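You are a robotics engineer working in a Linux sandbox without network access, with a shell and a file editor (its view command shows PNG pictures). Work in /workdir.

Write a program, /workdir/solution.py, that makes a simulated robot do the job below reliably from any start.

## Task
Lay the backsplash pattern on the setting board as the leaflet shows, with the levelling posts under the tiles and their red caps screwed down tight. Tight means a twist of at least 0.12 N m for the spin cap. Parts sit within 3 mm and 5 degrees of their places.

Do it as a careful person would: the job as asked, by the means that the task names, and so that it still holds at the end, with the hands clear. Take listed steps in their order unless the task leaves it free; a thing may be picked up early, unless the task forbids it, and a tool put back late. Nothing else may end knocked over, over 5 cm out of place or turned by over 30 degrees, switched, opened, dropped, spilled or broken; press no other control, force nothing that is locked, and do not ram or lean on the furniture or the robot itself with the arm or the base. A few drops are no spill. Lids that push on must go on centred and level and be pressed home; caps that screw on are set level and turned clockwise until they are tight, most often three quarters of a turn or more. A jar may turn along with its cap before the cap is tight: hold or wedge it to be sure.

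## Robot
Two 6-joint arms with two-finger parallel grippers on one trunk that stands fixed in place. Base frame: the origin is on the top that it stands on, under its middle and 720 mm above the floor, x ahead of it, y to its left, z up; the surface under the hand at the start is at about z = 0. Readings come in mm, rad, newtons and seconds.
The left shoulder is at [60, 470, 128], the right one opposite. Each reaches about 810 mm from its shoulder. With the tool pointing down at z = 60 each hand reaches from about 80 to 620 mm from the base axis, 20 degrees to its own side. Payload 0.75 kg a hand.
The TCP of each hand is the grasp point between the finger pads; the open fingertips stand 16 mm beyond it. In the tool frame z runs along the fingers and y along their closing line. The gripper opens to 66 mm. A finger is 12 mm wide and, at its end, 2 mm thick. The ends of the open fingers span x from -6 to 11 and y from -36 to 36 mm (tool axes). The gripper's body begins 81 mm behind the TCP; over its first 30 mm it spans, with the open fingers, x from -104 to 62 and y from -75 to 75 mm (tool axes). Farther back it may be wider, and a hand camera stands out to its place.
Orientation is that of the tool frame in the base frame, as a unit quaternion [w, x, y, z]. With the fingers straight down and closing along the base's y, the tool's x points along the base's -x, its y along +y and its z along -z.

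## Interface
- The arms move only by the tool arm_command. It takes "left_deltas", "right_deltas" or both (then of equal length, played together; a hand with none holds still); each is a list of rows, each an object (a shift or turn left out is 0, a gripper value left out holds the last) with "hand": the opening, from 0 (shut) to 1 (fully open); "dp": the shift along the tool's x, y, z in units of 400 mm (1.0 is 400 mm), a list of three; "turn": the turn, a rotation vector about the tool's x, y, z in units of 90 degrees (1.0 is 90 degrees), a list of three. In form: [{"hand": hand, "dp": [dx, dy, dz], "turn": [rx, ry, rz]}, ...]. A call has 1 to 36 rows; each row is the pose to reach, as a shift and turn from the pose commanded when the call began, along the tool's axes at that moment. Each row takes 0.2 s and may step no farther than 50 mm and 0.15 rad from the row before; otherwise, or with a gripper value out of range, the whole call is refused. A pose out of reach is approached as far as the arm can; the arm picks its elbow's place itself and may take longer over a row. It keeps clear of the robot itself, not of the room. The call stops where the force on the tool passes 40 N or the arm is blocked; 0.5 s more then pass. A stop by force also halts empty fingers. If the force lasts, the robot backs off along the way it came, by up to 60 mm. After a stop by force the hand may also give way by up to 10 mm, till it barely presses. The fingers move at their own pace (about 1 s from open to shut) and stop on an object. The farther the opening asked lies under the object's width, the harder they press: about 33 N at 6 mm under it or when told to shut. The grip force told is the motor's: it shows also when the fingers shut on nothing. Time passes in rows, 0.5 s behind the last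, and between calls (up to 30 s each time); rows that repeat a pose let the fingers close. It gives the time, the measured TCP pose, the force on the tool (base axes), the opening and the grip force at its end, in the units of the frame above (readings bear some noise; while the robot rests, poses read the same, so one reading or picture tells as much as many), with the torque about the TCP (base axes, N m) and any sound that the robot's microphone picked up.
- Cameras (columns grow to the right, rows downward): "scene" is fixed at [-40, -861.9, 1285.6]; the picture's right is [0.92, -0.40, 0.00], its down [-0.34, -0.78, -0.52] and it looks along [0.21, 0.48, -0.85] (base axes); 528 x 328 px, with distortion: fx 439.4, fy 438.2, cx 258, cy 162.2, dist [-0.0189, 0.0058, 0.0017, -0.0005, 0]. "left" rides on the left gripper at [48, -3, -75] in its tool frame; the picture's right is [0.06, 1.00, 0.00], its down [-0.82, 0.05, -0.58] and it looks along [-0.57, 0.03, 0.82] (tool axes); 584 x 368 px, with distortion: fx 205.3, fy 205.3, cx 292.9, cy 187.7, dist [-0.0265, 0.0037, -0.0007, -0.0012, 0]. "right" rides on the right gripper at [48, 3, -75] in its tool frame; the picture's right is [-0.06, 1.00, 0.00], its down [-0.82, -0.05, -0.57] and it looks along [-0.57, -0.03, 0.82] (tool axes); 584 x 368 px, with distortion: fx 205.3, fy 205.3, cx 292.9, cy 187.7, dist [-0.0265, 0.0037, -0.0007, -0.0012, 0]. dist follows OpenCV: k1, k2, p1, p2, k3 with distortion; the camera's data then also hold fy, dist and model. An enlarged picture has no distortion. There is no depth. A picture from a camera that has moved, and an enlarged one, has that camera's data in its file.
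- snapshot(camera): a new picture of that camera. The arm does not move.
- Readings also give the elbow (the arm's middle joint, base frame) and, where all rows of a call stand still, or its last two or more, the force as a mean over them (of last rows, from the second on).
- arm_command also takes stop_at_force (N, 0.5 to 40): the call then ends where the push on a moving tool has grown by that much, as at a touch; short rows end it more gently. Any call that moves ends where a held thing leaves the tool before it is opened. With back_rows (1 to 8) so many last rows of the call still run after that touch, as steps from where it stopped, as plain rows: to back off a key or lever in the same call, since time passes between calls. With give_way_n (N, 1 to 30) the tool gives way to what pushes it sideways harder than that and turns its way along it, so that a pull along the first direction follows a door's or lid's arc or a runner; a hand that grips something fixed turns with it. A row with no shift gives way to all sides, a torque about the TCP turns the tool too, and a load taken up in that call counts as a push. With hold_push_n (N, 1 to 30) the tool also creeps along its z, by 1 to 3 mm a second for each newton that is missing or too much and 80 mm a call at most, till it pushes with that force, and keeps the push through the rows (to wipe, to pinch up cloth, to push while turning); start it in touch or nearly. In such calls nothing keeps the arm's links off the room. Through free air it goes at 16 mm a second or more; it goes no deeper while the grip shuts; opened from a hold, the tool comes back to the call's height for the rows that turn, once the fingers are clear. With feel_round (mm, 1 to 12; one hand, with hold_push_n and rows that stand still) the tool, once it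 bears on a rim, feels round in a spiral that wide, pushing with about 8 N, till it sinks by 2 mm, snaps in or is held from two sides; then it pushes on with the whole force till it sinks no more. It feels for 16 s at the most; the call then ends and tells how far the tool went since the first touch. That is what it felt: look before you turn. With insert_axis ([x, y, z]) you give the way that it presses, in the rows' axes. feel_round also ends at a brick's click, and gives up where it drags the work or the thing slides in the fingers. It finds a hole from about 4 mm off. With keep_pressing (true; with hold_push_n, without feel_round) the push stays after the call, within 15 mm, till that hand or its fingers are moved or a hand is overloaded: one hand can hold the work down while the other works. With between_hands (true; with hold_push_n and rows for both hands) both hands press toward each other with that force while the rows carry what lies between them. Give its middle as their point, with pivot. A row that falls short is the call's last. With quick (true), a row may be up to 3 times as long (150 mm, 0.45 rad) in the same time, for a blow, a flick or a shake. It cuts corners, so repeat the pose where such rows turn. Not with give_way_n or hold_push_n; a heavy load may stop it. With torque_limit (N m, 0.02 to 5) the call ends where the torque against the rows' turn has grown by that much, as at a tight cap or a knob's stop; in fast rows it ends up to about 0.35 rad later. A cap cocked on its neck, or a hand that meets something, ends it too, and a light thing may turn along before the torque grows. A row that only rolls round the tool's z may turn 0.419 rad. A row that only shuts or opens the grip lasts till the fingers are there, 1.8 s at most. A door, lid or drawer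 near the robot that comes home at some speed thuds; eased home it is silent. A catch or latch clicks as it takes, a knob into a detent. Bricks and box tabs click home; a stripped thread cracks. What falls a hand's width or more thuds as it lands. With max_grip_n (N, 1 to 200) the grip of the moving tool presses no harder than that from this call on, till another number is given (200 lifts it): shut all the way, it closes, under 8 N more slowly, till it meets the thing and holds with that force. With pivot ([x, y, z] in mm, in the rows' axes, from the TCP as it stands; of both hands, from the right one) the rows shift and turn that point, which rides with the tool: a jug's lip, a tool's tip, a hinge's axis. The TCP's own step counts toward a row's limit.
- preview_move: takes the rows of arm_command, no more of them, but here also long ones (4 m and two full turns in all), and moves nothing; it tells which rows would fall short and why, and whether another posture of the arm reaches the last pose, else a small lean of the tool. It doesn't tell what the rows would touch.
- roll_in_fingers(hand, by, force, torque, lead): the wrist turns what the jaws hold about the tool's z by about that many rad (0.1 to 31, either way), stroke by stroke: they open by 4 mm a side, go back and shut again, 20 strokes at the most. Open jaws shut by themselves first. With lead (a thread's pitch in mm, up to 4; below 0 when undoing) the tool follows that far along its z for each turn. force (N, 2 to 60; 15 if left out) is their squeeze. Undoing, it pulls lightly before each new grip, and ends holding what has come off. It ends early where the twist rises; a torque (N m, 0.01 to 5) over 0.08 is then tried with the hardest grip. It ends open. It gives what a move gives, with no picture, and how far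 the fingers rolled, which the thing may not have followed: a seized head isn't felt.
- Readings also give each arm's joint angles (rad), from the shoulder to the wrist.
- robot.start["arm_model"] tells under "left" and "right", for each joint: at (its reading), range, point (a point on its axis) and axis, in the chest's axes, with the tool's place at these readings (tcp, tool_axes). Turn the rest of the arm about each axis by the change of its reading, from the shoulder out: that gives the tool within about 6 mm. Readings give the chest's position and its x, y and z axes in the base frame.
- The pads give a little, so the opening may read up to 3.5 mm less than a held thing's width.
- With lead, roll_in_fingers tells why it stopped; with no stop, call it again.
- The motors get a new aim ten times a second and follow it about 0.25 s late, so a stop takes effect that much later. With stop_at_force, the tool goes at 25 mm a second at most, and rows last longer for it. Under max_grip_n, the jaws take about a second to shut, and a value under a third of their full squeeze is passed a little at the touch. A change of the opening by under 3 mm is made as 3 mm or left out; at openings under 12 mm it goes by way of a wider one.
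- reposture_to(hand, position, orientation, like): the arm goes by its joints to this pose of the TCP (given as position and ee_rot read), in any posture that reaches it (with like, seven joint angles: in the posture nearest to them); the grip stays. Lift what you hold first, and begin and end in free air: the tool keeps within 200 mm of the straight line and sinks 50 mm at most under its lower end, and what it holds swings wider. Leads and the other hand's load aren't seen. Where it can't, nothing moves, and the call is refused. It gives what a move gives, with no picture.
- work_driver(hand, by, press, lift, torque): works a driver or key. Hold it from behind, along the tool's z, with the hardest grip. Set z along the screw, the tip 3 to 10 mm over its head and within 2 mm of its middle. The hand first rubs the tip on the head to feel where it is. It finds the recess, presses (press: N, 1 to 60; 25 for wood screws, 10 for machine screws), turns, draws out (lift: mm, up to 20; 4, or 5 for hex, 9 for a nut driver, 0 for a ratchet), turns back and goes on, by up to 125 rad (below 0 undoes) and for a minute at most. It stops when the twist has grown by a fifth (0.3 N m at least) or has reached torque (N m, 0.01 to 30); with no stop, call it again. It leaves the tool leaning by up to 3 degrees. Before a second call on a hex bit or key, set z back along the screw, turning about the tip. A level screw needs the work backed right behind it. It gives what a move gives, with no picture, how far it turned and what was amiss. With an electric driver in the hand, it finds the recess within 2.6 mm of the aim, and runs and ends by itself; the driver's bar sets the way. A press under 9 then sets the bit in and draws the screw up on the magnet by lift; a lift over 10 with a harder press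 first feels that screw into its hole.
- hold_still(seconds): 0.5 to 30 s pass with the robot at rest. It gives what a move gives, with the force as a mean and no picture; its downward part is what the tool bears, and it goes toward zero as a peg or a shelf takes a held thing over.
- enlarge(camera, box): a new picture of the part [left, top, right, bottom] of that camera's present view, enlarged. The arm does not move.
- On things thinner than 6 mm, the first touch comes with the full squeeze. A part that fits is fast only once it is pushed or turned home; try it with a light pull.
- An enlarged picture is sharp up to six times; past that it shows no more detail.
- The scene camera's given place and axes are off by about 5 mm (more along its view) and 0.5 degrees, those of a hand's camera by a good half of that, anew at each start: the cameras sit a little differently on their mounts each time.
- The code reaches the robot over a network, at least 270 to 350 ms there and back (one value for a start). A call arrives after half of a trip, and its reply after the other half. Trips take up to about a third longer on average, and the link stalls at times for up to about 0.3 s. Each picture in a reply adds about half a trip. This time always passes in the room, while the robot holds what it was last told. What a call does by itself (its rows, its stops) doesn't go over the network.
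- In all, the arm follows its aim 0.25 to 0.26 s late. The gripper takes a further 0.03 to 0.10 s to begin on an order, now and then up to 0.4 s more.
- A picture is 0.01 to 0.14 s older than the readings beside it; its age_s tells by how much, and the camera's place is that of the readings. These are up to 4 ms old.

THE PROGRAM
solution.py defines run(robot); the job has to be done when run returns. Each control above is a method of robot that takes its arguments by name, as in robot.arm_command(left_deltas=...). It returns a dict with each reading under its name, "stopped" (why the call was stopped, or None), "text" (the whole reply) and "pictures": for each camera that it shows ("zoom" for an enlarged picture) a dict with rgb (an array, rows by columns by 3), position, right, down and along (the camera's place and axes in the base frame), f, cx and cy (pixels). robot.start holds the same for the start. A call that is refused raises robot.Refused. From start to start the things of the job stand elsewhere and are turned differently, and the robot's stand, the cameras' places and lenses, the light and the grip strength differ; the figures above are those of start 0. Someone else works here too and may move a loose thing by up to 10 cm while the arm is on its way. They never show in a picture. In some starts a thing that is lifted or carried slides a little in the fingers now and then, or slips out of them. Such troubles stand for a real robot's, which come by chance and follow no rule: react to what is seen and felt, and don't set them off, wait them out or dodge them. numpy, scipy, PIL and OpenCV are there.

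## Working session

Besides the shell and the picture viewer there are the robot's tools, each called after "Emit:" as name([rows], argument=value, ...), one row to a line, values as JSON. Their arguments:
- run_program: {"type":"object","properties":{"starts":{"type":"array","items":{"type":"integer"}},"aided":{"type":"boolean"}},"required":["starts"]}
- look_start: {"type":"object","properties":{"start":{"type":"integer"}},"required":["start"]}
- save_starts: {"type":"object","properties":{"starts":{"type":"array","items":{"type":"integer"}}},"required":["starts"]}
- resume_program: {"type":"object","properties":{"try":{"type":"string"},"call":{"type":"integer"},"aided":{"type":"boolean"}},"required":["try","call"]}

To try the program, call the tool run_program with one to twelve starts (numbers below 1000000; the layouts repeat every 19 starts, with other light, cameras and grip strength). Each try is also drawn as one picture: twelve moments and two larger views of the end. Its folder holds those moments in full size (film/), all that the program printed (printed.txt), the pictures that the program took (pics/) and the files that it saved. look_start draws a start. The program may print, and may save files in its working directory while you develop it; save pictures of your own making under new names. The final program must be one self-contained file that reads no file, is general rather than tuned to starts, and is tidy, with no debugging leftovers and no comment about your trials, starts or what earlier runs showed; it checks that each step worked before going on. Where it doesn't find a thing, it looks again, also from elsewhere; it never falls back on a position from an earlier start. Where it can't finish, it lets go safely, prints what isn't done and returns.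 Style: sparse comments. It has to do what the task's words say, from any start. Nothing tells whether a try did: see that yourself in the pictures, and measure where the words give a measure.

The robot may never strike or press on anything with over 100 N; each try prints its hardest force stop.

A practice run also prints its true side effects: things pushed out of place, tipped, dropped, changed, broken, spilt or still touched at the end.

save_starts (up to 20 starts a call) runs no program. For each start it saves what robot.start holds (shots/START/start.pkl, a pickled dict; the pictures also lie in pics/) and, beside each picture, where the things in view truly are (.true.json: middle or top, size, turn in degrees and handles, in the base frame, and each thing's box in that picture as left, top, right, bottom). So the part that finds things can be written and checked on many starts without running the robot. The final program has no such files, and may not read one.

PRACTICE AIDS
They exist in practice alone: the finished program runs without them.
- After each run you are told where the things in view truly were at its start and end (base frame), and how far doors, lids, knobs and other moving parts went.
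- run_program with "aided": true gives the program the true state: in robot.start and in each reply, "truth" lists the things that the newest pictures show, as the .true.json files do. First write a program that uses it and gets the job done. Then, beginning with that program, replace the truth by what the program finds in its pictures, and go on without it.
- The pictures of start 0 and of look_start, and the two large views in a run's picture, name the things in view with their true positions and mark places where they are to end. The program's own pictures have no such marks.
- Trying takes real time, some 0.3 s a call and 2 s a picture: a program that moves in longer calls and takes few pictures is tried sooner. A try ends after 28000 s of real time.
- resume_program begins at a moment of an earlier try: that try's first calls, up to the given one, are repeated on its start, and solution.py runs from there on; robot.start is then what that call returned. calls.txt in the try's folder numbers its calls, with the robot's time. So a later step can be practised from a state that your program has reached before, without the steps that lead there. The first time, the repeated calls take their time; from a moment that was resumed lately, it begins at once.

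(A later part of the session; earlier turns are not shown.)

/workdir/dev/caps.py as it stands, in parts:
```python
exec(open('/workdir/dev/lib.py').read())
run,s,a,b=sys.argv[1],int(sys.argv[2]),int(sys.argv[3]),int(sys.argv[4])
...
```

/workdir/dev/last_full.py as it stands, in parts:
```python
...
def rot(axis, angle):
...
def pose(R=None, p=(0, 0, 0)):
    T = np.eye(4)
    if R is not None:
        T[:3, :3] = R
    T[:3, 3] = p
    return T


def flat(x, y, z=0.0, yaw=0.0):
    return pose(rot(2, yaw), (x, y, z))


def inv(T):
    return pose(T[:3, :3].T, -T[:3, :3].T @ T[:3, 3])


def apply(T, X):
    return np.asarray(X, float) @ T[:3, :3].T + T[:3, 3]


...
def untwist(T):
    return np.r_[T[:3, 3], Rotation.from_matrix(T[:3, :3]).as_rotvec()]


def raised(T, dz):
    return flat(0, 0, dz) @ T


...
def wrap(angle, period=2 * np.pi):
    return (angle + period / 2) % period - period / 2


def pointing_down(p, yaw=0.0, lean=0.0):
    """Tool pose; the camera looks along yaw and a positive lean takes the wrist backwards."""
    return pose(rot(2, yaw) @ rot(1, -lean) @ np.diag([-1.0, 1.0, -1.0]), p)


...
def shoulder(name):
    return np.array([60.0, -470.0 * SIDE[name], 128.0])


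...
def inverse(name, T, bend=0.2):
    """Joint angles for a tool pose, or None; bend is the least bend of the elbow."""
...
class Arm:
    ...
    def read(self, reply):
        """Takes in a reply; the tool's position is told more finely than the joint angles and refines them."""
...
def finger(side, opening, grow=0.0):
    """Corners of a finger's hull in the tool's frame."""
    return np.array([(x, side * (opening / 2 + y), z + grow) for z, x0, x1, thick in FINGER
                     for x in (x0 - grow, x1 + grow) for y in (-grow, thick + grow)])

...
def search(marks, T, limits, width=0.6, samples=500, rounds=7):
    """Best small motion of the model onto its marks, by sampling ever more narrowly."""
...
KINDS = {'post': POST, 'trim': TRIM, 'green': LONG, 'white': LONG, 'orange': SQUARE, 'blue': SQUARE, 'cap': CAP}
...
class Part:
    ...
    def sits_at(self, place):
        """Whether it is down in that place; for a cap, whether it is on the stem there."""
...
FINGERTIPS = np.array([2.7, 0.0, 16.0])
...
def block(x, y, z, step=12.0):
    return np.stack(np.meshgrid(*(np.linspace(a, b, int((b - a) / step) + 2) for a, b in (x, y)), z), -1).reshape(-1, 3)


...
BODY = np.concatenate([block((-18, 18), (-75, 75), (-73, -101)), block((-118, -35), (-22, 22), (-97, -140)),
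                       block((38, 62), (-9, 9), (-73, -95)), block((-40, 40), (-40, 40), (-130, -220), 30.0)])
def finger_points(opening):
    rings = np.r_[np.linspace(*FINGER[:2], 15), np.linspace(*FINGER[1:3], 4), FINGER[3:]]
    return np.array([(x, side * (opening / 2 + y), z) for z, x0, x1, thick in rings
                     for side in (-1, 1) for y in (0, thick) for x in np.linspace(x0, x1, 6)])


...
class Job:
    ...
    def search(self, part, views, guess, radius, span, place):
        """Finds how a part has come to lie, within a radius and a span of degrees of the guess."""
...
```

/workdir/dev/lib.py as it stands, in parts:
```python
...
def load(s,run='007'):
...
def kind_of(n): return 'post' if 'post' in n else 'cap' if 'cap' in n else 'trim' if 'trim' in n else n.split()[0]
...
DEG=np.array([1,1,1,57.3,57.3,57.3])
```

```bash
cd /workdir && cat > /tmp/fitb.py <<'E'
exec(open('/workdir/dev/lib.py').read())
import collections,re
D=pickle.load(open('/workdir/runs/015_start0/prev.pkl','rb'))
print(collections.Counter(re.sub(r'-?\d+\.\d+','#',d[2].split('(row')[-1].split(':',1)[-1])[:40] for d in D).most_common(12))
S=shoulder('right')*(1,1,0); rows=[]; Bd=[]
for Ts,hand,t,_ in D:
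    m=re.search(r'\(row (\d+): the arm would meet',t)
    if not m: continue
    k=int(m.group(1))-1
    if k==0: continue
    T=Ts[k].copy(); T[:3,3]=(Ts[k][:3,3]+Ts[k-1][:3,3])/2-S; Bd.append((T,hand))
    p=T[:3,3]; a=np.arctan2(p[1],p[0]); L=rot(2,-a)@T[:3,:3]
    rows.append((p[2],np.hypot(*p[:2]),np.degrees(a),np.degrees(np.arctan2(-L[1,0],-L[0,0])),np.degrees(np.arcsin(L[0,2])),np.degrees(np.arcsin(L[1,2])),hand))
rows=np.array(rows); pickle.dump(Bd,open('/tmp/bd.pkl','wb')); print(len(rows))
V=rows[(np.abs(rows[:,4:6])<0.1).all(1)]
for z in (12,20,45,68,90):
    R=V[V[:,0].round()==z]; print(R[np.argsort(np.abs(wrap(R[:,3],180)))].round(1))
E
python3 /tmp/fitb.py
```

```text
[(" the arm would meet the robot's body; sh", 459), (' joint 6 at its end (1 is at the shoulde', 32), ('every row is in reach', 9)]
455
[[  12.   160.5   -1.6   12.3    0.     0.     0.3]
 [  12.   163.5  -71.1   37.4    0.     0.     1. ]
 [  12.   175.5   33.1 -125.     0.     0.     0.3]
 [  12.   181.5  -51.9  115.8    0.     0.     1. ]
 [  12.   169.5   10.  -109.1    0.     0.     1. ]
 [  12.   190.5  -45.5  -77.1    0.     0.     1. ]
 [  12.   175.5   62.5   96.4    0.     0.     1. ]
 [  12.   184.5  -59.   -96.     0.     0.     0.3]
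 [  12.   172.5   19.1  -84.8    0.     0.     1. ]]
[[  20.   136.5  -40.9   -8.3    0.     0.     1. ]
 [  20.   127.5   62.7    9.8    0.     0.     1. ]
 [  20.   139.5    4.8  -10.     0.     0.     1. ]
 [  20.   139.5  -33.5  -10.     0.     0.     0.3]
 [  20.   133.5   81.7  -10.3    0.     0.     1. ]
 [  20.   145.5  -13.4  -11.7    0.     0.     1. ]
 [  20.   142.5   11.6   13.2    0.     0.     1. ]
 [  20.   148.5  -19.3  -14.5    0.     0.     1. ]
 [  20.   148.5    6.3   19.5    0.     0.     0.3]
 [  20.   148.5  -18.7 -153.3    0.     0.     1. ]
 [  20.   145.5   47.5   28.3    0.     0.     0.3]
 [  20.   157.5   20.  -150.5    0.     0.     1. ]
 [  20.   163.5  -56.4   32.1    0.     0.     1. ]
 [  20.   160.5    1.4   33.2    0.     0.     1. ]
 [  20.   169.5  -48.7   38.4    0.     0.     1. ]
 [  20.   175.5  -34.5  132.1    0.     0.     1. ]
 [  20.   169.5   47.1   52.2    0.     0.     0.3]
 [  20.   163.5    7.2  126.     0.     0.     0.3]
 [  20.   175.5  -47.4  122.9    0.     0.     1. ]
 [  20.   175.5   48.5  -61.3    0.     0.     0.3]
 [  20.   172.5   12.9   63.4    0.     0.     1. ]
 [  20.   172.5   55.7  113.2    0.     0.     1. ]
 [  20.   175.5   28.1  113.     0.     0.     1. ]
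 [  20.   175.5  -13.2   71.7    0.     0.     0.3]
 [  20.   166.5   70.5 -107.9    0.     0.     1. ]
 [  20.   178.5  -34.2   76.6    0.     0.     0.3]
 [  20.   178.5  -34.5   80.2    0.     0.     1. ]]
[[  45.   118.5   56.4    6.9    0.     0.     0.3]
 [  45.   127.5   33.1    7.1    0.     0.     1. ]
 [  45.   148.5  -40.3   24.3    0.     0.     0.3]
 [  45.   151.5   -0.7 -150.5    0.     0.     1. ]
 [  45.   139.5   51.7 -147.8    0.     0.     1. ]
 [  45.   148.5  -13.6 -145.5    0.     0.     1. ]
 [  45.   163.5  -12.9  143.8    0.     0.     0.3]
 [  45.   157.5   31.6  -40.6    0.     0.     1. ]
 [  45.   169.5  -28.5  -46.9    0.     0.     1. ]
 [  45.   163.5   -1.4   65.4    0.     0.     1. ]
 [  45.   163.5    7.    81.     0.     0.     1. ]]
[[  68.   139.5  -10.2   35.1    0.     0.     1. ]
 [  68.   142.5  -62.3  140.     0.     0.     1. ]
 [  68.   154.5   16.9 -133.4    0.     0.     1. ]
 [  68.   154.5    7.    50.6    0.     0.     0.3]
 [  68.   163.5  -38.1   57.4    0.     0.     1. ]
 [  68.   157.5  -78.7  -67.     0.     0.     0.3]
 [  68.   151.5    2.8  112.     0.     0.     1. ]
 [  68.   148.5   74.9 -109.8    0.     0.     0.3]
 [  68.   157.5  -62.6 -106.     0.     0.     1. ]
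 [  68.   163.5   41.    75.1    0.     0.     0.3]
 [  68.   160.5  -55.3  -98.9    0.     0.     0.3]
 [  68.   160.5  -14.4   94.1    0.     0.     1. ]
 [  68.   148.5   72.1  -89.9    0.     0.     1. ]]
[[ 90.  136.5 -10.7 -26.    0.    0.    1. ]
 [ 90.  127.5  80.3 -33.5   0.    0.    0.3]
 [ 90.  124.5  19.7 146.4   0.    0.    1. ]
 [ 90.  139.5 -35.2 139.8   0.    0.    1. ]
 [ 90.  130.5  64.9  43.8   0.    0.    1. ]
 [ 90.  154.5 -45.6  63.3   0.    0.    1. ]
 [ 90.  139.5   7.5 113.7   0.    0.    1. ]
 [ 90.  151.5  29.4 -72.6   0.    0.    0.3]
 [ 90.  148.5  -9.9 100.    0.    0.    1. ]
 [ 90.  148.5  -8.4 -84.5   0.    0.    0.3]
 [ 90.  142.5   2.  -89.3   0.    0.    1. ]]
```

```bash
cd /workdir && cat > /tmp/fitb2.py <<'E'
import pickle,numpy as np
from scipy.optimize import least_squares
np.set_printoptions(precision=1,suppress=True,linewidth=200)
Bd=pickle.load(open('/tmp/bd.pkl','rb')); T=np.array([b[0] for b in Bd]); R=T[:,:3,:3]; P=T[:,:3,3]
def sdbox(L,lo,hi):
    d=np.maximum(lo-L,L-hi); return np.linalg.norm(np.maximum(d,0),axis=-1)+np.minimum(d.max(-1),0)
def local(X): return np.einsum('nij,nki->nkj',R,X[None]-P[:,None])
def ring(r,z,n=48): a=np.arange(n)*2*np.pi/n; return np.c_[r*np.cos(a),r*np.sin(a),np.full(n,z)]
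def modelA(x):  # hand box against obstacle spheres on the axis
    lo=np.array([x[0],-x[2],-150]);hi=np.array([x[1],x[2],x[3]])
    L=local(np.array([[x[4],0,x[5]]])); return sdbox(L,lo,hi).min(1)-x[6]
def handpts(x):
    g=np.linspace(0,1,9); 
    return np.array([(x[0]+(x[1]-x[0])*i,x[2]*(2*j-1),x[3]-x[4]*k) for i in (0,.5,1) for j in g for k in g])
def world(H): return np.einsum('nij,kj->nki',R,H)+P[:,None]
def modelB(x):  # hand points against a cylinder
    W=world(handpts(x)); d=np.stack([np.hypot(W[...,0]-x[8],W[...,1])-x[5],W[...,2]-x[6]],-1)
    return (np.linalg.norm(np.maximum(d,0),axis=-1)+np.minimum(d.max(-1),0)).min(1)-x[7]
def modelC(x):  # against a box
    W=world(handpts(x)); return sdbox(W,np.array([-200,-x[8],-100]),np.array([x[5],x[8],x[6]])).min(1)-x[7]
def modelD(x):  # capsule along y against capsule along z
    H=np.array([(x[0],x[1]*j,x[2]) for j in np.linspace(-1,1,15)]); W=world(H)
    return np.linalg.norm(np.stack([W[...,0]-x[5],W[...,1],np.maximum(W[...,2]-x[3],0)],-1),axis=-1).min(1)-x[4]
for f,x0 in ((modelA,[-20,20,70,0,0,30,100]),(modelB,[-10,10,60,0,80,80,60,30,0]),(modelC,[-10,10,60,0,80,60,60,40,60]),(modelD,[0,50,-40,50,130,0])):
    s=least_squares(f,np.array(x0,float),loss='soft_l1',f_scale=2,diff_step=1e-3,x_scale=10); r=f(s.x)
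    print(f.__name__,s.x,'rms %.1f'%r.std(),np.percentile(r,[0,2,10,50,90,98,100]))
E
python3 /tmp/fitb2.py
```

```text
modelA [ 25.1 -24.7  12.  -58.4   6.5  44.9 174.8] rms 8.3 [-23.6 -16.8 -11.2   0.2   9.7  17.5  26.8]
modelB [  0.8   0.8  38.3 -38.1  79.9  87.7  81.8  46.8   6.9] rms 8.2 [-20.6 -14.2  -9.4  -0.1  11.8  18.5  35.3]
modelC [ -0.1  -0.1  35.1 -47.5 199.8  38.1  68.5  99.4  31.9] rms 8.5 [-23.4 -15.5  -9.   -0.1  11.9  21.8  29.6]
modelD [ -0.4  34.5 -49.3  41.5 145.8   4.8] rms 9.2 [-18.4 -13.2 -10.3   0.2  13.4  24.   34.4]
```

```bash
cd /workdir && cat > /tmp/fitb3.py <<'E'
exec(open('/workdir/dev/lib.py').read())
Bd=pickle.load(open('/tmp/bd.pkl','rb')); T=np.array([b[0] for b in Bd]); R=T[:,:3,:3]; P=T[:,:3,3]
from scipy.optimize import least_squares
q=np.array([inverse('right',flat(*shoulder('right')[:2])@t) for t in T]); az=q[:,0]
def sdbox(L,lo,hi):
    d=np.maximum(lo-L,L-hi); return np.linalg.norm(np.maximum(d,0),axis=-1)+np.minimum(d.max(-1),0)
def world(H): return np.einsum('nij,kj->nki',R,H)+P[:,None]
F=finger_points(66.0)[::3]; 
G=np.concatenate([block((-18, 18), (-75, 75), (-73,-87, -101),18), block((-118, -35), (-22, 22), (-97, -140),22),block((38, 62), (-9, 9), (-73, -95))])
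W=world(np.r_[F,G]); c,s=np.cos(az)[:,None],np.sin(az)[:,None]
Wr=np.stack([W[...,0]*c+W[...,1]*s,-W[...,0]*s+W[...,1]*c,W[...,2]],-1)
def parts(x):
    return np.stack([sdbox(W,np.array([-200,-x[1],-100]),np.array([x[0],x[1],x[2]])).min(1),
      sdbox(Wr,np.array([-100,-x[4],0]),np.array([x[3],x[4],x[5]])).min(1),
      (lambda d:(np.linalg.norm(np.maximum(d,0),axis=-1)+np.minimum(d.max(-1),0)).min(1))(np.stack([np.hypot(W[...,0],W[...,1])-x[7],W[...,2]-x[8]],-1))],1)-x[6]
f=lambda x:parts(x).min(1)
for x0 in ([95,95,20,50,50,160,20,70,80],[60,60,80,40,50,160,40,90,20],[80,80,80,70,50,160,10,120,30]):
    s_=least_squares(f,np.array(x0,float),loss='soft_l1',f_scale=2,diff_step=1e-3,x_scale=10); r=f(s_.x)
    print(s_.x,'rms %.1f'%r.std(),np.percentile(r,[0,2,10,50,90,98,100]),np.bincount(parts(s_.x).argmin(1)))
E
python3 /tmp/fitb3.py
```

```text
[127.09  98.32  97.52 120.59  83.67 111.57 -19.74 244.97 -88.35] rms 5.3 [-17.91 -10.9   -6.07   0.01   7.22  12.49  16.01] [222 233]
[ 49.06  34.37  57.44 -47.11 241.28 116.24  60.7   48.35  53.39] rms 6.3 [-24.68 -15.76  -7.78   0.11   7.67  12.51  15.72] [356   2  97]
[178.61 167.58 178.5   99.3   29.51 -11.62 -86.27 199.19 164.52] rms 5.1 [-19.95  -9.76  -5.83   0.06   6.68  11.71  17.46] [168   0 287]
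```

```bash
cd /workdir && cat > /tmp/fitb4.py <<'E'
exec(open('/workdir/dev/lib.py').read())
Bd=pickle.load(open('/tmp/bd.pkl','rb')); T=np.array([b[0] for b in Bd]); R=T[:,:3,:3]; P=T[:,:3,3]
from scipy.optimize import least_squares
q=np.array([inverse('right',flat(*shoulder('right')[:2])@t) for t in T]); az=q[:,0]
# look at the raw dependence: boundary radius against azimuth for upright tools
a=np.degrees(np.arctan2(P[:,1],P[:,0])); r=np.hypot(P[:,0],P[:,1])
def sat(A,ca,ha,B,cb,hb):
    ax=[A[...,i] for i in range(3)]+[B[...,i] for i in range(3)]+[np.cross(A[...,i],B[...,j]) for i in range(3) for j in range(3)]
    ax=np.stack(np.broadcast_arrays(*ax),1); n=np.linalg.norm(ax,axis=2); ax=ax/np.maximum(n,1e-6)[...,None]
    g=np.abs((ax*(ca-cb)[:,None]).sum(2))-np.abs(ax@A)@ha-np.abs(ax@B)@hb
    return np.where(n>1e-3,g,-1e3).max(1)
I=np.tile(np.eye(3),(len(T),1,1)); RZ=np.array([rot(2,x) for x in az]); R45=np.tile(rot(2,np.pi/4),(len(T),1,1))
def hb(x): lo=np.array([x[0],-x[2],x[3]]);hi=np.array([x[1],x[2],x[4]]); return P+R@((lo+hi)/2),(hi-lo)/2
def ob(B,x): lo=np.array([-x[0],-x[1],-100]);hi=np.array([x[0],x[1],x[2]]); return B,B@((lo+hi)/2),(hi-lo)/2
def parts(x):
    return np.stack([sat(R,*hb(h),*ob(B,o)) for h in (x[:5],x[5:10]) for B,o in ((I,x[10:13]),(RZ,x[13:16]))],1)
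f=lambda x:np.r_[parts(x).min(1),0.02*(x-x00)]
x00=np.array([-30,30,70,-81,16,-110,62,30,-130,-81,100,100,60,70,60,160.]); rng=np.random.default_rng(0); res=[]
for k in range(14):
    s_=least_squares(f,x00+rng.normal(size=16)*18*(k>0),loss='soft_l1',f_scale=2,x_scale=10,max_nfev=60); r_=parts(s_.x).min(1); res.append((s_.cost,s_.x,r_))
for c,x,r_ in sorted(res,key=lambda t:t[0])[:4]: print(round(c),x.round(),'rms %.1f'%r_.std(),np.percentile(r_,[0,2,10,50,90,98,100]),np.bincount(parts(x).argmin(1)))
E
time python3 /tmp/fitb4.py
```

```text
2572 [ -9.  13.  51. -81. -14. -38.  35.  66. -84. -86. 101.  74.  96. 108.  38. 105.] rms 5.5 [-14.56 -11.22  -7.55   0.16   6.59  11.44  22.39] [107 160  39 149]
2693 [ -6.   8.  45. -81. -11. -35.  34.  63. -74. -90.  98.  80. 110. 113.  46. 101.] rms 5.6 [-14.67 -12.77  -6.47   0.08   7.42  12.08  22.32] [102 163  96  94]
2709 [ -23.   26.   66. -105.  -68.   -3.    8.   48. -130.    1.   94.   75.  112.  108.   47.   90.] rms 5.7 [-17.02 -13.07  -7.13  -0.09   6.51  11.06  28.85] [105 138  77 135]
3063 [   9.   -5.   41. -127.  -27.  -41.   25.   30.  -79.  -99.  119.   89.  113.  130.   50.  117.] rms 6.2 [-22.14 -14.56  -8.23   0.18   6.84  13.1   25.  ] [127 233  17  78]
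real	0m37.508s
user	0m36.703s
sys	0m0.098s
```

```bash
cd /workdir && cat > /tmp/fitb5.py <<'E'
exec(open('/workdir/dev/lib.py').read())
Bd=pickle.load(open('/tmp/bd.pkl','rb')); T=np.array([b[0] for b in Bd]); R=T[:,:3,:3]; P=T[:,:3,3]
from scipy.optimize import least_squares
def world(H): return np.einsum('nij,kj->nki',R,H)+P[:,None]
F=np.r_[finger(1,66.),finger(-1,66.)]
for name,H in (('fingers+body',np.r_[finger_points(66.),BODY]),('hull+body',np.r_[F,BODY]),('fingers',finger_points(66.))):
  W=world(H); r=np.hypot(W[...,0],W[...,1]); z=W[...,2]
  for mn,f,x0 in (('cyl',lambda x:np.hypot(np.maximum(r-x[0],0),np.maximum(z-x[1],0)).min(1)-x[2],[60,60,50]),
               ('cone',lambda x:(r+x[1]*z).min(1)-x[0],[120,0.2]),
               ('cyl2',lambda x:np.maximum(r-x[0],z-x[1]).min(1),[120,100]),
               ('cone2',lambda x:np.maximum(r+x[2]*z-x[0],z-x[1]).min(1),[120,120,0.1])):
    s=least_squares(f,np.array(x0,float),loss='soft_l1',f_scale=3); e=f(s.x); print(name,mn,s.x,'rms %.1f'%e.std(),np.percentile(e,[0,2,10,50,90,98,100]))
W=world(np.r_[finger_points(66.),BODY]); r=np.hypot(W[...,0],W[...,1]); z=W[...,2]
s=least_squares(lambda x:np.maximum(r+x[2]*z-x[0],z-x[1]).min(1),[120,120,.1]);e=s.fun
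a=np.degrees(np.arctan2(P[:,1],P[:,0]))
for lo in range(-90,90,15): m=(a>lo)&(a<lo+15); print(lo,m.sum(),e[m].mean().round(1),e[m].std().round(1))
E
python3 /tmp/fitb5.py; grep -h "^stock None" runs/01[34]_start*/out.txt | head -2 | cut -c1-500; ls shots | head -30
```

```text
fingers+body cyl [120.78  96.97   0.  ] rms 0.0 [-0. -0. -0. -0. -0. -0. -0.]
fingers+body cone [128.99   0.34] rms 12.1 [-58.36 -32.94 -20.33   0.21  10.01  13.49  18.34]
fingers+body cyl2 [109.94  87.84] rms 4.6 [-19.78  -9.15  -6.61  -0.07   5.38   8.31   9.43]
fingers+body cone2 [101.73  85.15  -0.12] rms 4.2 [-12.22  -9.32  -5.85   0.08   5.12   7.85  11.22]
hull+body cyl [142.29  99.3    0.  ] rms 0.0 [-0. -0. -0. -0. -0. -0. -0.]
hull+body cone [128.99   0.34] rms 12.1 [-58.37 -32.95 -20.33   0.2   10.    13.48  18.34]
hull+body cyl2 [110.63  90.29] rms 4.8 [-20.47  -9.83  -6.75   0.02   5.54   8.69   9.05]
hull+body cone2 [102.37  90.45  -0.11] rms 4.4 [-12.8   -9.64  -5.84   0.2    5.28   8.42  11.13]
fingers cyl [167.65  81.89   0.  ] rms 0.0 [-0. -0. -0. -0. -0. -0. -0.]
fingers cone [129.62   0.26] rms 11.5 [-38.1  -26.66 -14.73  -0.19  13.89  24.04  44.26]
fingers cyl2 [116.05  76.35] rms 8.3 [-25.89 -14.59  -8.62  -0.26  11.48  21.1   40.83]
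fingers cone2 [-736.3    67.95  -13.08] rms 2.6 [-3.32 -2.95 -2.24 -0.53  4.43  6.9  11.37]
-90 16 -1.2 4.3
-75 36 -0.8 3.9
-60 38 1.8 4.9
-45 43 3.4 2.9
-30 42 2.3 4.4
-15 39 0.4 3.9
0 52 -0.6 2.7
15 36 0.7 3.3
30 44 0.0 2.8
45 45 -0.4 4.3
60 41 -4.6 3.7
75 23 -2.9 3.8
stock None 17 [('po', 159, -62, 1.03), ('po', 484, -20, 0.74), ('po', 451, -367, 0.7), ('tr', 462, 193, 0.73), ('tr', 587, -371, 0.66), ('gr', 442, 340, 0.9), ('gr', 316, 247, 0.9), ('gr', 423, -582, 0.71), ('wh', 212, 91, 0.92), ('wh', 134, -238, 0.9), ('wh', 353, -450, 0.82), ('or', 376, 101, 0.92), ('or', 533, 216, 0.87), ('bl', 497, -165, 0.9), ('ca', 494, 75, 0.89), ('ca', 490, -288, 0.88), ('ca', 415, -302, 0.87)]
stock None 17 [('po', 568, 304, 0.59), ('po', 508, -231, 0.57), ('po', 517, 59, 0.34), ('tr', 430, 495, 0.77), ('tr', 399, -367, 0.71), ('gr', 375, 327, 0.9), ('gr', 135, 230, 0.72), ('gr', 120, -137, 0.62), ('wh', 317, -244, 0.94), ('wh', 150, -18, 0.85), ('wh', 186, -288, 0.78), ('or', 404, 206, 0.9), ('or', 458, 338, 0.88), ('bl', 536, -306, 0.85), ('ca', 385, -432, 0.86), ('ca', 482, 176, 0.85), ('ca', 403, -256, 0.83)]
0
1
10
11
12
13
14
15
16
17
18
2
3
4
5
6
7
8
9
```

```bash
cd /workdir && ls shots/2 shots/2/pics; python3 - <<'E'
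exec(open('/workdir/dev/lib.py').read())
img=np.full((900,1500,3),255,np.uint8); px=lambda x,y:(int(750-y),int(800-x)); al=[]
for s in range(19):
    th={}
    for f in glob.glob(f'shots/{s}/pics/*.true.json'):
        J=json.load(open(f)); J=J if isinstance(J,list) else J.get('things',J)
        for t in J:
            c=t.get('centre') or t.get('middle'); th[(t['name'],round(c[0]),round(c[1]))]=t
    if s==0: print(list(th.values())[0], [k[0] for k in th])
    for (n,x,y),t in th.items():
        if not any(w in n for w in ('tile','trim','post','cap')): cv2.circle(img,px(x,y),8,(0,0,0),1); continue
        k=kind_of(n); col={'post':(0,0,0),'cap':(0,0,255),'trim':(255,0,0),'green':(0,160,0),'white':(0,160,0)}.get(k,(0,160,255))
        cv2.circle(img,px(x,y),4,col,-1); d=[np.hypot(x-60,y-e) for e in (470,-470)]; al.append((min(d),k,s,x,y,t['yaw']))
for e in (470,-470):
    for r in (145,590): cv2.circle(img,px(60,e),r,(128,128,128),1)
cv2.circle(img,px(0,0),620,(200,200,200),1)
cv2.imwrite('/tmp/m.png',img); al.sort(); print(len(al)); print([(round(a[0]),*a[1:]) for a in al[:14]]); print([(round(a[0]),*a[1:]) for a in al[-25:]])
E
```

```text
shots/2:
pics
start.pkl

shots/2/pics:
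000_left.json
000_left.png
000_left.true.json
000_right.json
000_right.png
000_right.true.json
000_scene.json
000_scene.png
000_scene.true.json
{'name': 'white long tile', 'centre': [208.0, 90.0, 6.0], 'size': [101.0, 48.0, 12.0], 'yaw': 3.0, 'tilt': 0, 'foot_top_z': [0.0, 12.0], 'box': [238, -6, 280, 10]} ['white long tile', 'green long tile', 'orange square tile', 'blue square tile', 'white long tile', 'green long tile', 'green long tile', 'orange square tile', 'white long tile', 'blue pencil trim', 'blue pencil trim', 'levelling post', 'levelling post', 'levelling post', 'spin cap', 'spin cap']
304
[(145, 'blue', 13, 203, -494, 9.0), (146, 'white', 2, 103, 330, 18.0), (152, 'white', 11, 200, -411, -59.0), (160, 'white', 16, 140, -331, -135.0), (164, 'white', 12, 158, -339, 107.0), (167, 'green', 17, 150, 329, 61.0), (171, 'white', 14, 217, -402, 57.0), (173, 'green', 7, 216, 396, -41.0), (173, 'green', 18, 229, 434, -56.0), (173, 'green', 10, 232, 490, 106.0), (175, 'green', 2, 187, -350, 159.0), (178, 'cap', 8, 207, -370, 6.0), (178, 'white', 5, 237, -449, -11.0), (187, 'green', 15, 190, 336, 66.0)]
[(587, 'trim', 5, 607, 257, -29.0), (588, 'blue', 5, 523, -108, -109.0), (589, 'trim', 17, 487, 65, -81.0), (590, 'white', 7, 428, 9, -84.0), (592, 'orange', 16, 616, 266, -136.0), (596, 'orange', 6, 520, 91, 51.0), (597, 'post', 12, 528, 99, 61.0), (603, 'cap', 14, 498, -56, 155.0), (605, 'orange', 14, 502, 57, 154.0), (605, 'post', 15, 482, -36, -93.0), (609, 'post', 10, 517, -67, 36.0), (611, 'white', 4, 613, 211, 114.0), (611, 'blue', 18, 639, -274, -115.0), (613, 'post', 0, 480, -23, -26.0), (614, 'post', 14, 651, -302, 76.0), (618, 'post', 1, 525, 63, -127.0), (618, 'post', 18, 471, 8, 112.0), (619, 'orange', 11, 494, -29, -167.0), (623, 'post', 6, 487, -17, -21.0),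 (625, 'cap', 13, 517, -44, 22.0), (626, 'post', 9, 536, 64, 4.0), (628, 'cap', 12, 487, 10, -22.0), (633, 'post', 4, 535, 52, -8.0), (637, 'post', 15, 533, -44, 50.0), (647, 'cap', 9, 524, -19, 166.0)]
```

View /tmp/m.png

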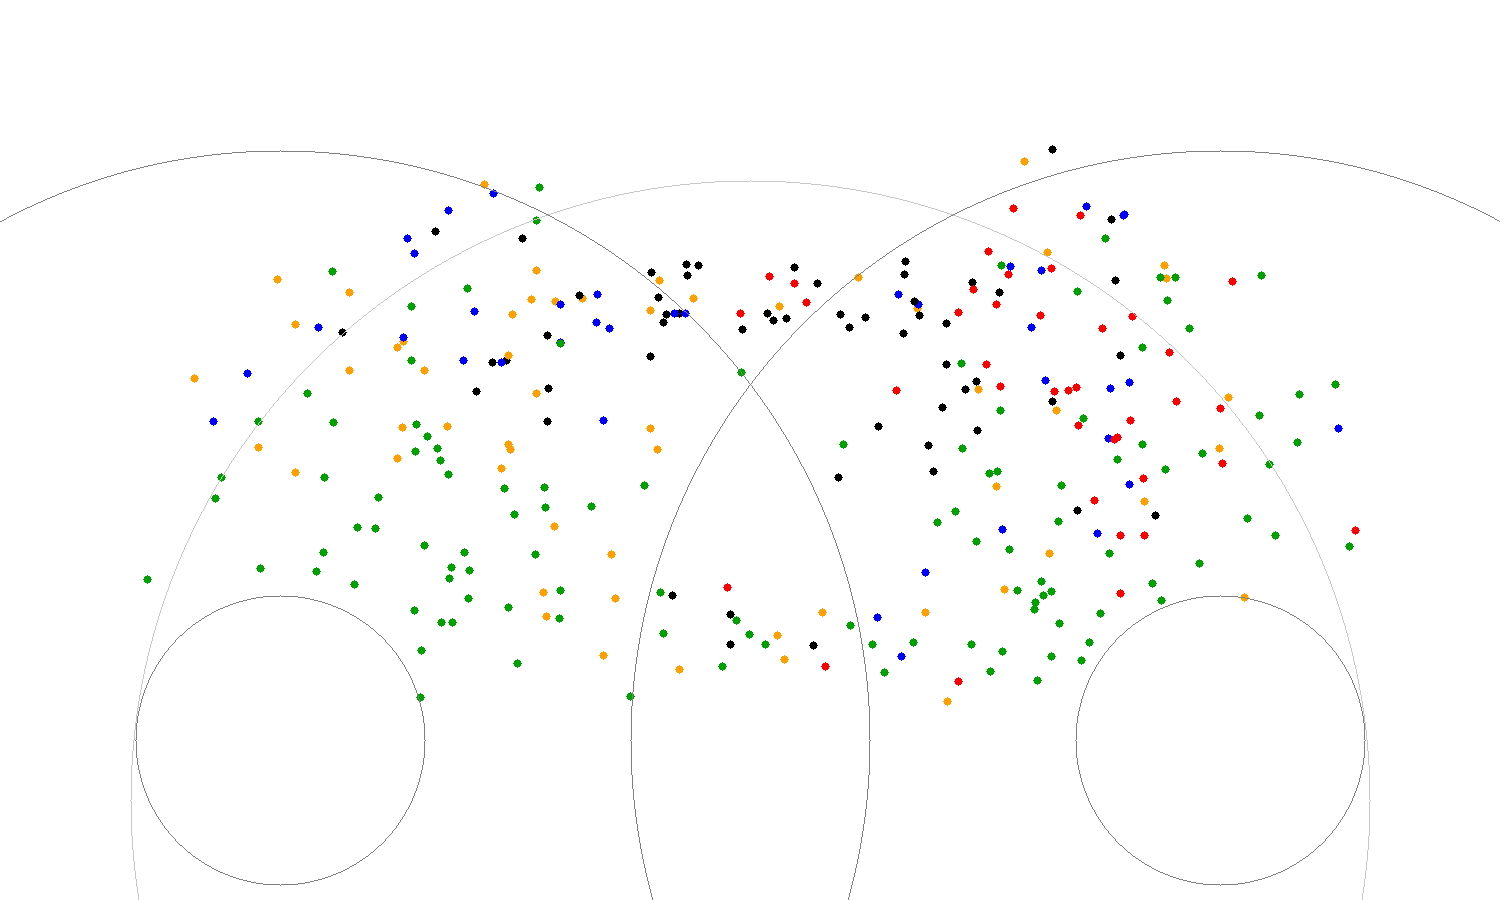

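```bash
cd /workdir && cat > /tmp/foot.py <<'E'
exec(open('/workdir/dev/lib.py').read())
H=np.r_[finger_points(66.),BODY]
def room(name,T):
    W=apply(T,H); return np.maximum(np.linalg.norm(W[:,:2]-shoulder(name)[:2],axis=1)-110,W[:,2]-88).min()
for name,x,y,yaw in (('left',103,330,18),('right',200,-411,-59),('right',205,-470,90),('right',140,-331,-135)):
    print(name,x,y,yaw)
    for roll in (0,0.1,0.2):
      for sh in (36,42):
        out=[]
        for lean in (0,0.12,0.24,0.36,0.48,0.6,0.72,0.84,1.0):
            best=-99
            for turn in (0,np.pi):
                for s1 in (1,-1):
                    for s2 in (1,-1):
                      for s3 in (1,-1):
                        if s2<0 and lean>0.4: continue
                        T=flat(x,y,0,np.radians(yaw)+turn)@pose(rot(0,s3*roll))@pointing_down((s1*sh,0,3.5+3*lean+24*roll),0,s2*lean)@flat(*-FINGERTIPS)
                        ok=[]
                        for dz in (0,20,48):
                            q=inverse(name,raised(T,dz)); ok.append(q is not None and abs(q[3])<1.6 and .35<q[4]<2.14 and abs(q[5])<2.98 and q[2]<2.9)
                        if all(ok): best=max(best,min(room(name,raised(T,dz)) for dz in (0,20,48)))
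            out.append(round(best))
        print('  roll',roll,'shift',sh,out)
E
python3 /tmp/foot.py; python3 -c "
import pickle;s=pickle.load(open('/workdir/shots/2/start.pkl','rb'));print([j['range'] for j in s['arm_model']['left']['joints']] if 'joints' in s['arm_model']['left'] else s['arm_model']['left'])"
```

```text
left 103 330 18
  roll 0 shift 36 [-16, -15, -13, -10, -9, -5, -2, 3, 6]
  roll 0 shift 42 [-15, -13, -11, -8, -6, -2, 2, 6, 8]
  roll 0.1 shift 36 [-9, -8, -6, -3, -2, 2, 5, 7, 8]
  roll 0.1 shift 42 [-8, -6, -4, -1, 1, 4, 8, 10, 10]
  roll 0.2 shift 36 [-2, 0, 2, 5, 6, 9, 10, 10, 11]
  roll 0.2 shift 42 [-1, 2, 4, 7, 9, 11, 12, 12, 12]
right 200 -411 -59
  roll 0 shift 36 [-8, -5, -2, 2, 4, 8, 13, 16, 18]
  roll 0 shift 42 [-6, -2, 1, 5, 5, 12, 17, 20, 20]
  roll 0.1 shift 36 [-1, 2, 5, 9, 10, 14, 18, 19, 19]
  roll 0.1 shift 42 [1, 4, 8, 12, 13, 18, 21, 21, 22]
  roll 0.2 shift 36 [6, 9, 13, 16, 18, 20, 20, 21, 21]
  roll 0.2 shift 42 [8, 12, 15, 19, 21, 22, 23, 23, 24]
right 205 -470 90
  roll 0 shift 36 [-18, -17, -15, -12, -11, -8, -4, 0, 4]
  roll 0 shift 42 [-17, -15, -13, -10, -9, -5, -1, 4, 6]
  roll 0.1 shift 36 [-11, -10, -8, -5, -4, -1, 3, 5, 6]
  roll 0.1 shift 42 [-10, -8, -6, -3, -2, 2, 6, 8, 8]
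  roll 0.2 shift 36 [-3, -2, 0, 3, 4, 7, 8, 8, 9]
  roll 0.2 shift 42 [-3, 0, 2, 5, 6, 9, 10, 10, 10]
right 140 -331 -135
  roll 0 shift 36 [28, 36, 48, 60, -99, -99, -99, -99, -99]
  roll 0 shift 42 [31, 42, 54, 66, -99, -99, -99, -99, -99]
  roll 0.1 shift 36 [28, 39, 50, 62, 61, 69, 77, 77, 78]
  roll 0.1 shift 42 [34, 45, 56, 68, 64, 74, 83, 83, 84]
  roll 0.2 shift 36 [32, 42, 54, 66, 64, 72, 77, 77, 78]
  roll 0.2 shift 42 [37, 48, 59, 71, 66, 76, 83, 83, 84]
{'at': [0.71506, 0.14626, 0.0, 1.42367, 0.0014, 1.58947, 0.71105], 'range': [[-3.05433, 3.05433], [-1.81514, 1.22173], [0.0, 0.0], [0.03491, 3.10669], [-3.05433, 3.05433], [-1.8326, 2.19911], [-3.05433, 3.05433]], 'point': [[60.0, 470.0, -48.0], [60.0, 470.0, 0.0], [60.0, 470.0, 0.0], [137.5, 402.7, 288.2], [288.5, 271.6, 288.4], [364.0, 206.0, 288.5], [362.5, 207.1, 183.7]], 'axis': [[0.0, 0.0, -1.0], [0.6557, 0.755, 0.0], [0.0, 0.0, 0.0], [0.6557, 0.755, 0.0], [-0.755, 0.6557, -0.001], [0.6557, 0.755, -0.0014], [0.0142, -0.0105, 0.9998]], 'slides': [False, False, False, False, False, False, False], 'tcp': [361.2, 208.1, 88.8], 'tool_axes': [[-0.9999, 0.0032, 0.0135], [0.0034, 0.9999, 0.0104], [-0.0134, 0.0104, -0.9999]]}
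```

```bash
cd /workdir && cat dev/b_search.py; cat > /tmp/trims.py <<'E'
exec(open('/workdir/dev/lib.py').read())
import re
for d in sorted(glob.glob('/workdir/runs/01[34]_start*')):
    run,s=re.findall(r'(\d+)_start(\d+)',d)[0]
    log=pickle.load(open(d+'/log.pkl','rb')); last=None; tr=None
    for i,(n,k,r) in enumerate(log):
        if n=='note':
            if k=='search' and r[0]!='cap':
                kind,T,share,guess=r[:4]; shape=KINDS[kind]
                c=[t for t in tr if kind_of(t['name'])==kind and np.linalg.norm(np.array(t['centre'][:2])-T[:2,3])<25]
                p=Part(kind,T); ok=p.sits_at(guess); t=c[0] if c else None
                tz={'trim':32,'post':37}.get(kind,28)
                tok=t and t['centre'][2]<=tz and t['tilt']<2
                if r[4]==9 and (not ok or not tok): print(run,s,i,kind,'share %.2f'%share,'est ok',ok,(untwist(inv(guess)@T)*DEG).round(1),'truth',t and (t['centre'],t['tilt'],t['foot_top_z']))
        elif r.get('truth'): tr=r['truth']
E
python3 /tmp/trims.py
```

```text
exec(open('/workdir/dev/bench.py').read())
if os.environ.get('PRE'): exec(os.environ['PRE'])
import collections
run=sys.argv[1]; st=collections.defaultdict(list); t0=time.time()
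for s in map(int,sys.argv[2:]):
  for i,j,part,vs,guess,radius,span,place,T,share,t in searches(run,s):
    ok=j.search(part,vs,guess,radius,span,place); F,sh=j.robot.last[2:4]; part.pose=F
    if t is None: continue
    dz=apply(F,[0,0,part.shape.size[2]/2])[2]-t['centre'][2]; tilt=np.degrees(tilt_of(F))
    true_sits=abs(t['centre'][2]-place[2,3]-part.shape.size[2]/2)<(0.9 if part.shape is not CAP else 8) and t['tilt']<2
    st[part.shape.name].append((sh,dz,tilt-t['tilt']))
    if (part.sits_at(place)!=true_sits and radius<20) or not ok or abs(dz)>1.3 or abs(tilt-t['tilt'])>1.5: print(s,i,part.kind,radius,'%.2f'%sh,untwist(inv(guess)@F)*DEG,'sits',part.sits_at(place),'truth',t['centre'][2],t['tilt'])
for k,v in st.items(): v=np.array(v); print(k,len(v),'share min/mean %.2f %.2f'%(v[:,0].min(),v[:,0].mean()),'dz %.2f+-%.2f'%(v[:,1].mean(),v[:,1].std()),'tilt mean %.2f max %.2f'%(np.abs(v[:,2]).mean(),np.abs(v[:,2]).max()))
print('time %.0f'%(time.time()-t0))
013 3 286 trim share 0.77 est ok False [ 4.8  0.2  0.8  0.7 -2.3  0.2] truth ([420.0, 11.0, 34.0], 2, [22.0, 46.0])
013 3 633 green share 0.71 est ok False [-1.   0.8  1.9  0.1  1.6 -0. ] truth ([328.0, -130.0, 28.0], 0, [22.0, 34.0])
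014 11 224 post share 0.77 est ok False [-0.2 -3.2  1.6 -6.9 -0.4 -0.4] truth ([354.0, -52.0, 39.0], 8, [18.0, 59.0])
014 4 338 trim share 0.98 est ok False [ 0.5 -1.2  0.8 -9.7 -0.2 -0.1] truth ([419.0, -166.0, 32.0], 0, [22.0, 42.0])
014 4 379 trim share 0.98 est ok False [-0.1 -1.4  0.7 -9.5  0.  -0.3] truth ([420.0, -167.0, 32.0], 0, [22.0, 42.0])
014 5 251 trim share 0.72 est ok False [-11.4   0.8   1.6  -0.6   2.    0.1] truth ([419.0, -45.0, 34.0], 2, [22.0, 46.0])
014 5 342 trim share 0.84 est ok False [  0.3  -1.3   1.8 -10.4  -0.   -0.2] truth ([419.0, -166.0, 32.0], 0, [22.0, 42.0])
014 5 386 trim share 0.72 est ok False [  0.5  -1.    1.5 -10.3  -1.1  -0.1] truth ([419.0, -166.0, 32.0], 0, [22.0, 42.0])
014 7 258 trim share 0.94 est ok False [-0.5  1.3  0.7  9.8 -0.2  0. ] truth ([369.0, 17.0, 32.0], 0, [22.0, 42.0])
014 7 323 trim share 1.00 est ok False [  0.7  -1.3   0.8 -10.2  -0.1  -0. ] truth ([369.0, -116.0, 32.0], 0, [22.0, 42.0])
014 8 273 trim share 0.97 est ok False [  0.2  -2.1   0.8 -11.   -0.4   0.1] truth ([420.0, -66.0, 32.0], 0, [22.0, 42.0])
014 8 306 trim share 0.96 est ok False [ -0.7  -1.5   0.6 -10.7  -0.2   0.2] truth ([419.0, -67.0, 32.0], 0, [22.0, 42.0])
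014 8 347 trim share 0.94 est ok False [ -1.   -1.3   1.2 -10.9   0.1  -0. ] truth ([419.0, -67.0, 32.0], 0, [22.0, 42.0])
014 8 391 trim share 0.92 est ok False [ -0.5  -1.9   0.6 -10.5  -0.3  -0.1] truth ([420.0, -67.0, 32.0], 0, [22.0, 42.0])
014 8 433 trim share 0.98 est ok False [  0.1  -1.4   0.5 -10.5  -0.3   0.2] truth ([419.0, -66.0, 32.0], 0, [22.0, 42.0])
014 8 473 trim share 0.97 est ok False [ -0.5  -1.3   0.8 -10.6  -0.3  -0. ] truth ([419.0, -67.0, 32.0], 0, [22.0, 42.0])
014 8 510 trim share 0.96 est ok False [-4.7 -1.6  2.6 -8.6  1.8  0.5] truth ([420.0, -71.0, 34.0], 2, [22.0, 46.0])
```

```bash
cd /workdir && python3 - <<'E'
import glob,re,collections
import numpy as np
def nums(s): return [float(x) for x in re.findall(r'-?\d+\.?\d*',s)]
C=collections.Counter(); zs=collections.defaultdict(list); capz=[]
for f in sorted(glob.glob('runs/01[34]_start*/out.txt')):
    seq=[];kind=None;tight=False
    for l in open(f):
        t=l.strip()
        if re.match(r'\d+ ',l): kind=l.split()[1]; kind=kind if kind in('post','trim','cap') else 'tile'; seq=[]
        if t.startswith('tile miss'): seq.append(nums(t)[5])
        if t.startswith('post down'): seq.append(nums(t)[2])
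        if t.startswith('stroke True'): tight=True
        if t.startswith('search') and tight: capz.append(nums(t)[-1]); tight=False
        if t.startswith('sits') and seq:
            C[kind,len(seq),seq[-1]>(-2 if kind=='post' else -2.4),t]+=1
            if len(seq)>1 or 'False' in t: print(f[5:16],kind,seq,t)
            zs[kind].append(seq[-1]); seq=[]
for k in sorted(C): print(k,C[k])
for k,v in zs.items(): print(k,np.percentile(v,[0,5,25,50,75,95,100]))
print(sorted(capz))
E
```

```text
013_start0/ trim [-2.62, 1.19] sits True
013_start14 post [-3.54, 0.82] sits True
013_start3/ trim [-0.57] sits False
013_start3/ trim [-2.46, 0.64] sits True
013_start3/ tile [-2.95, 0.6] sits True
013_start3/ tile [-0.08] sits False
013_start3/ tile [-2.97, 0.82] sits True
014_start10 post [-2.44, 0.52] sits True
014_start11 post [-2.43, -2.47, -4.7] sits False
014_start11 post [-2.73, 0.4] sits True
014_start13 post [-2.85, -1.05] sits True
014_start15 post [-2.79, -1.37] sits True
014_start2/ post [-6.5, -1.68] sits True
014_start2/ tile [-2.85, -0.93] sits True
014_start2/ tile [-2.45, -3.3, -2.69] sits True
014_start4/ post [-4.18, -1.53] sits True
014_start4/ trim [-3.34, 0.14] sits True
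014_start4/ trim [0.06] sits False
014_start4/ trim [-2.8, -2.11] sits False
014_start4/ tile [-3.55, -3.27, -3.74] sits True
014_start5/ trim [-2.01] sits False
014_start5/ trim [0.29] sits False
014_start5/ trim [0.41] sits False
014_start6/ tile [-3.97, -0.85] sits True
014_start7/ post [-3.22, -0.43] sits True
014_start7/ trim [-0.79] sits False
014_start7/ trim [-0.11] sits False
014_start7/ tile [-2.47, -2.38] sits True
014_start8/ post [-2.85, 0.28] sits True
014_start8/ trim [0.7] sits False
014_start8/ trim [-1.28] sits False
014_start8/ trim [0.42] sits False
014_start8/ trim [0.18] sits False
014_start8/ trim [-1.22] sits False
014_start8/ trim [-0.71] sits False
014_start8/ trim [-1.27] sits False
014_start8/ tile [-4.24, 0.34] sits True
014_start9/ post [-3.0, -2.87, -0.98] sits True
014_start9/ tile [-3.32, 0.51] sits True
('post', 1, True, 'sits True') 37
('post', 2, True, 'sits True') 9
('post', 3, False, 'sits False') 1
('post', 3, True, 'sits True') 1
('tile', 1, True, 'sits False') 1
('tile', 1, True, 'sits True') 121
('tile', 2, True, 'sits True') 7
('tile', 3, False, 'sits True') 2
('trim', 1, True, 'sits False') 14
('trim', 1, True, 'sits True') 27
('trim', 2, True, 'sits False') 1
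('trim', 2, True, 'sits True') 3
post [-4.7    -1.6275 -0.835  -0.045   0.2875  0.623   0.82  ]
trim [-2.15  -2.09  -1.17   0.1    0.41   1.152  1.82 ]
tile [-3.74  -1.965 -0.57   0.14   0.51   0.835  1.25 ]
[33.2, 33.2, 33.3, 33.4, 33.4, 33.4, 33.5, 33.6, 33.6, 33.6, 33.6, 33.6, 33.6, 33.6, 33.7, 33.7, 33.7, 33.7, 33.7, 33.7, 33.7, 33.7, 33.7, 33.8, 33.8, 33.8, 33.8, 33.8, 33.8, 33.8, 33.8, 33.8, 33.9, 33.9, 33.9, 33.9, 34.0, 34.0, 34.1, 34.1, 34.3, 35.2, 36.0]
```

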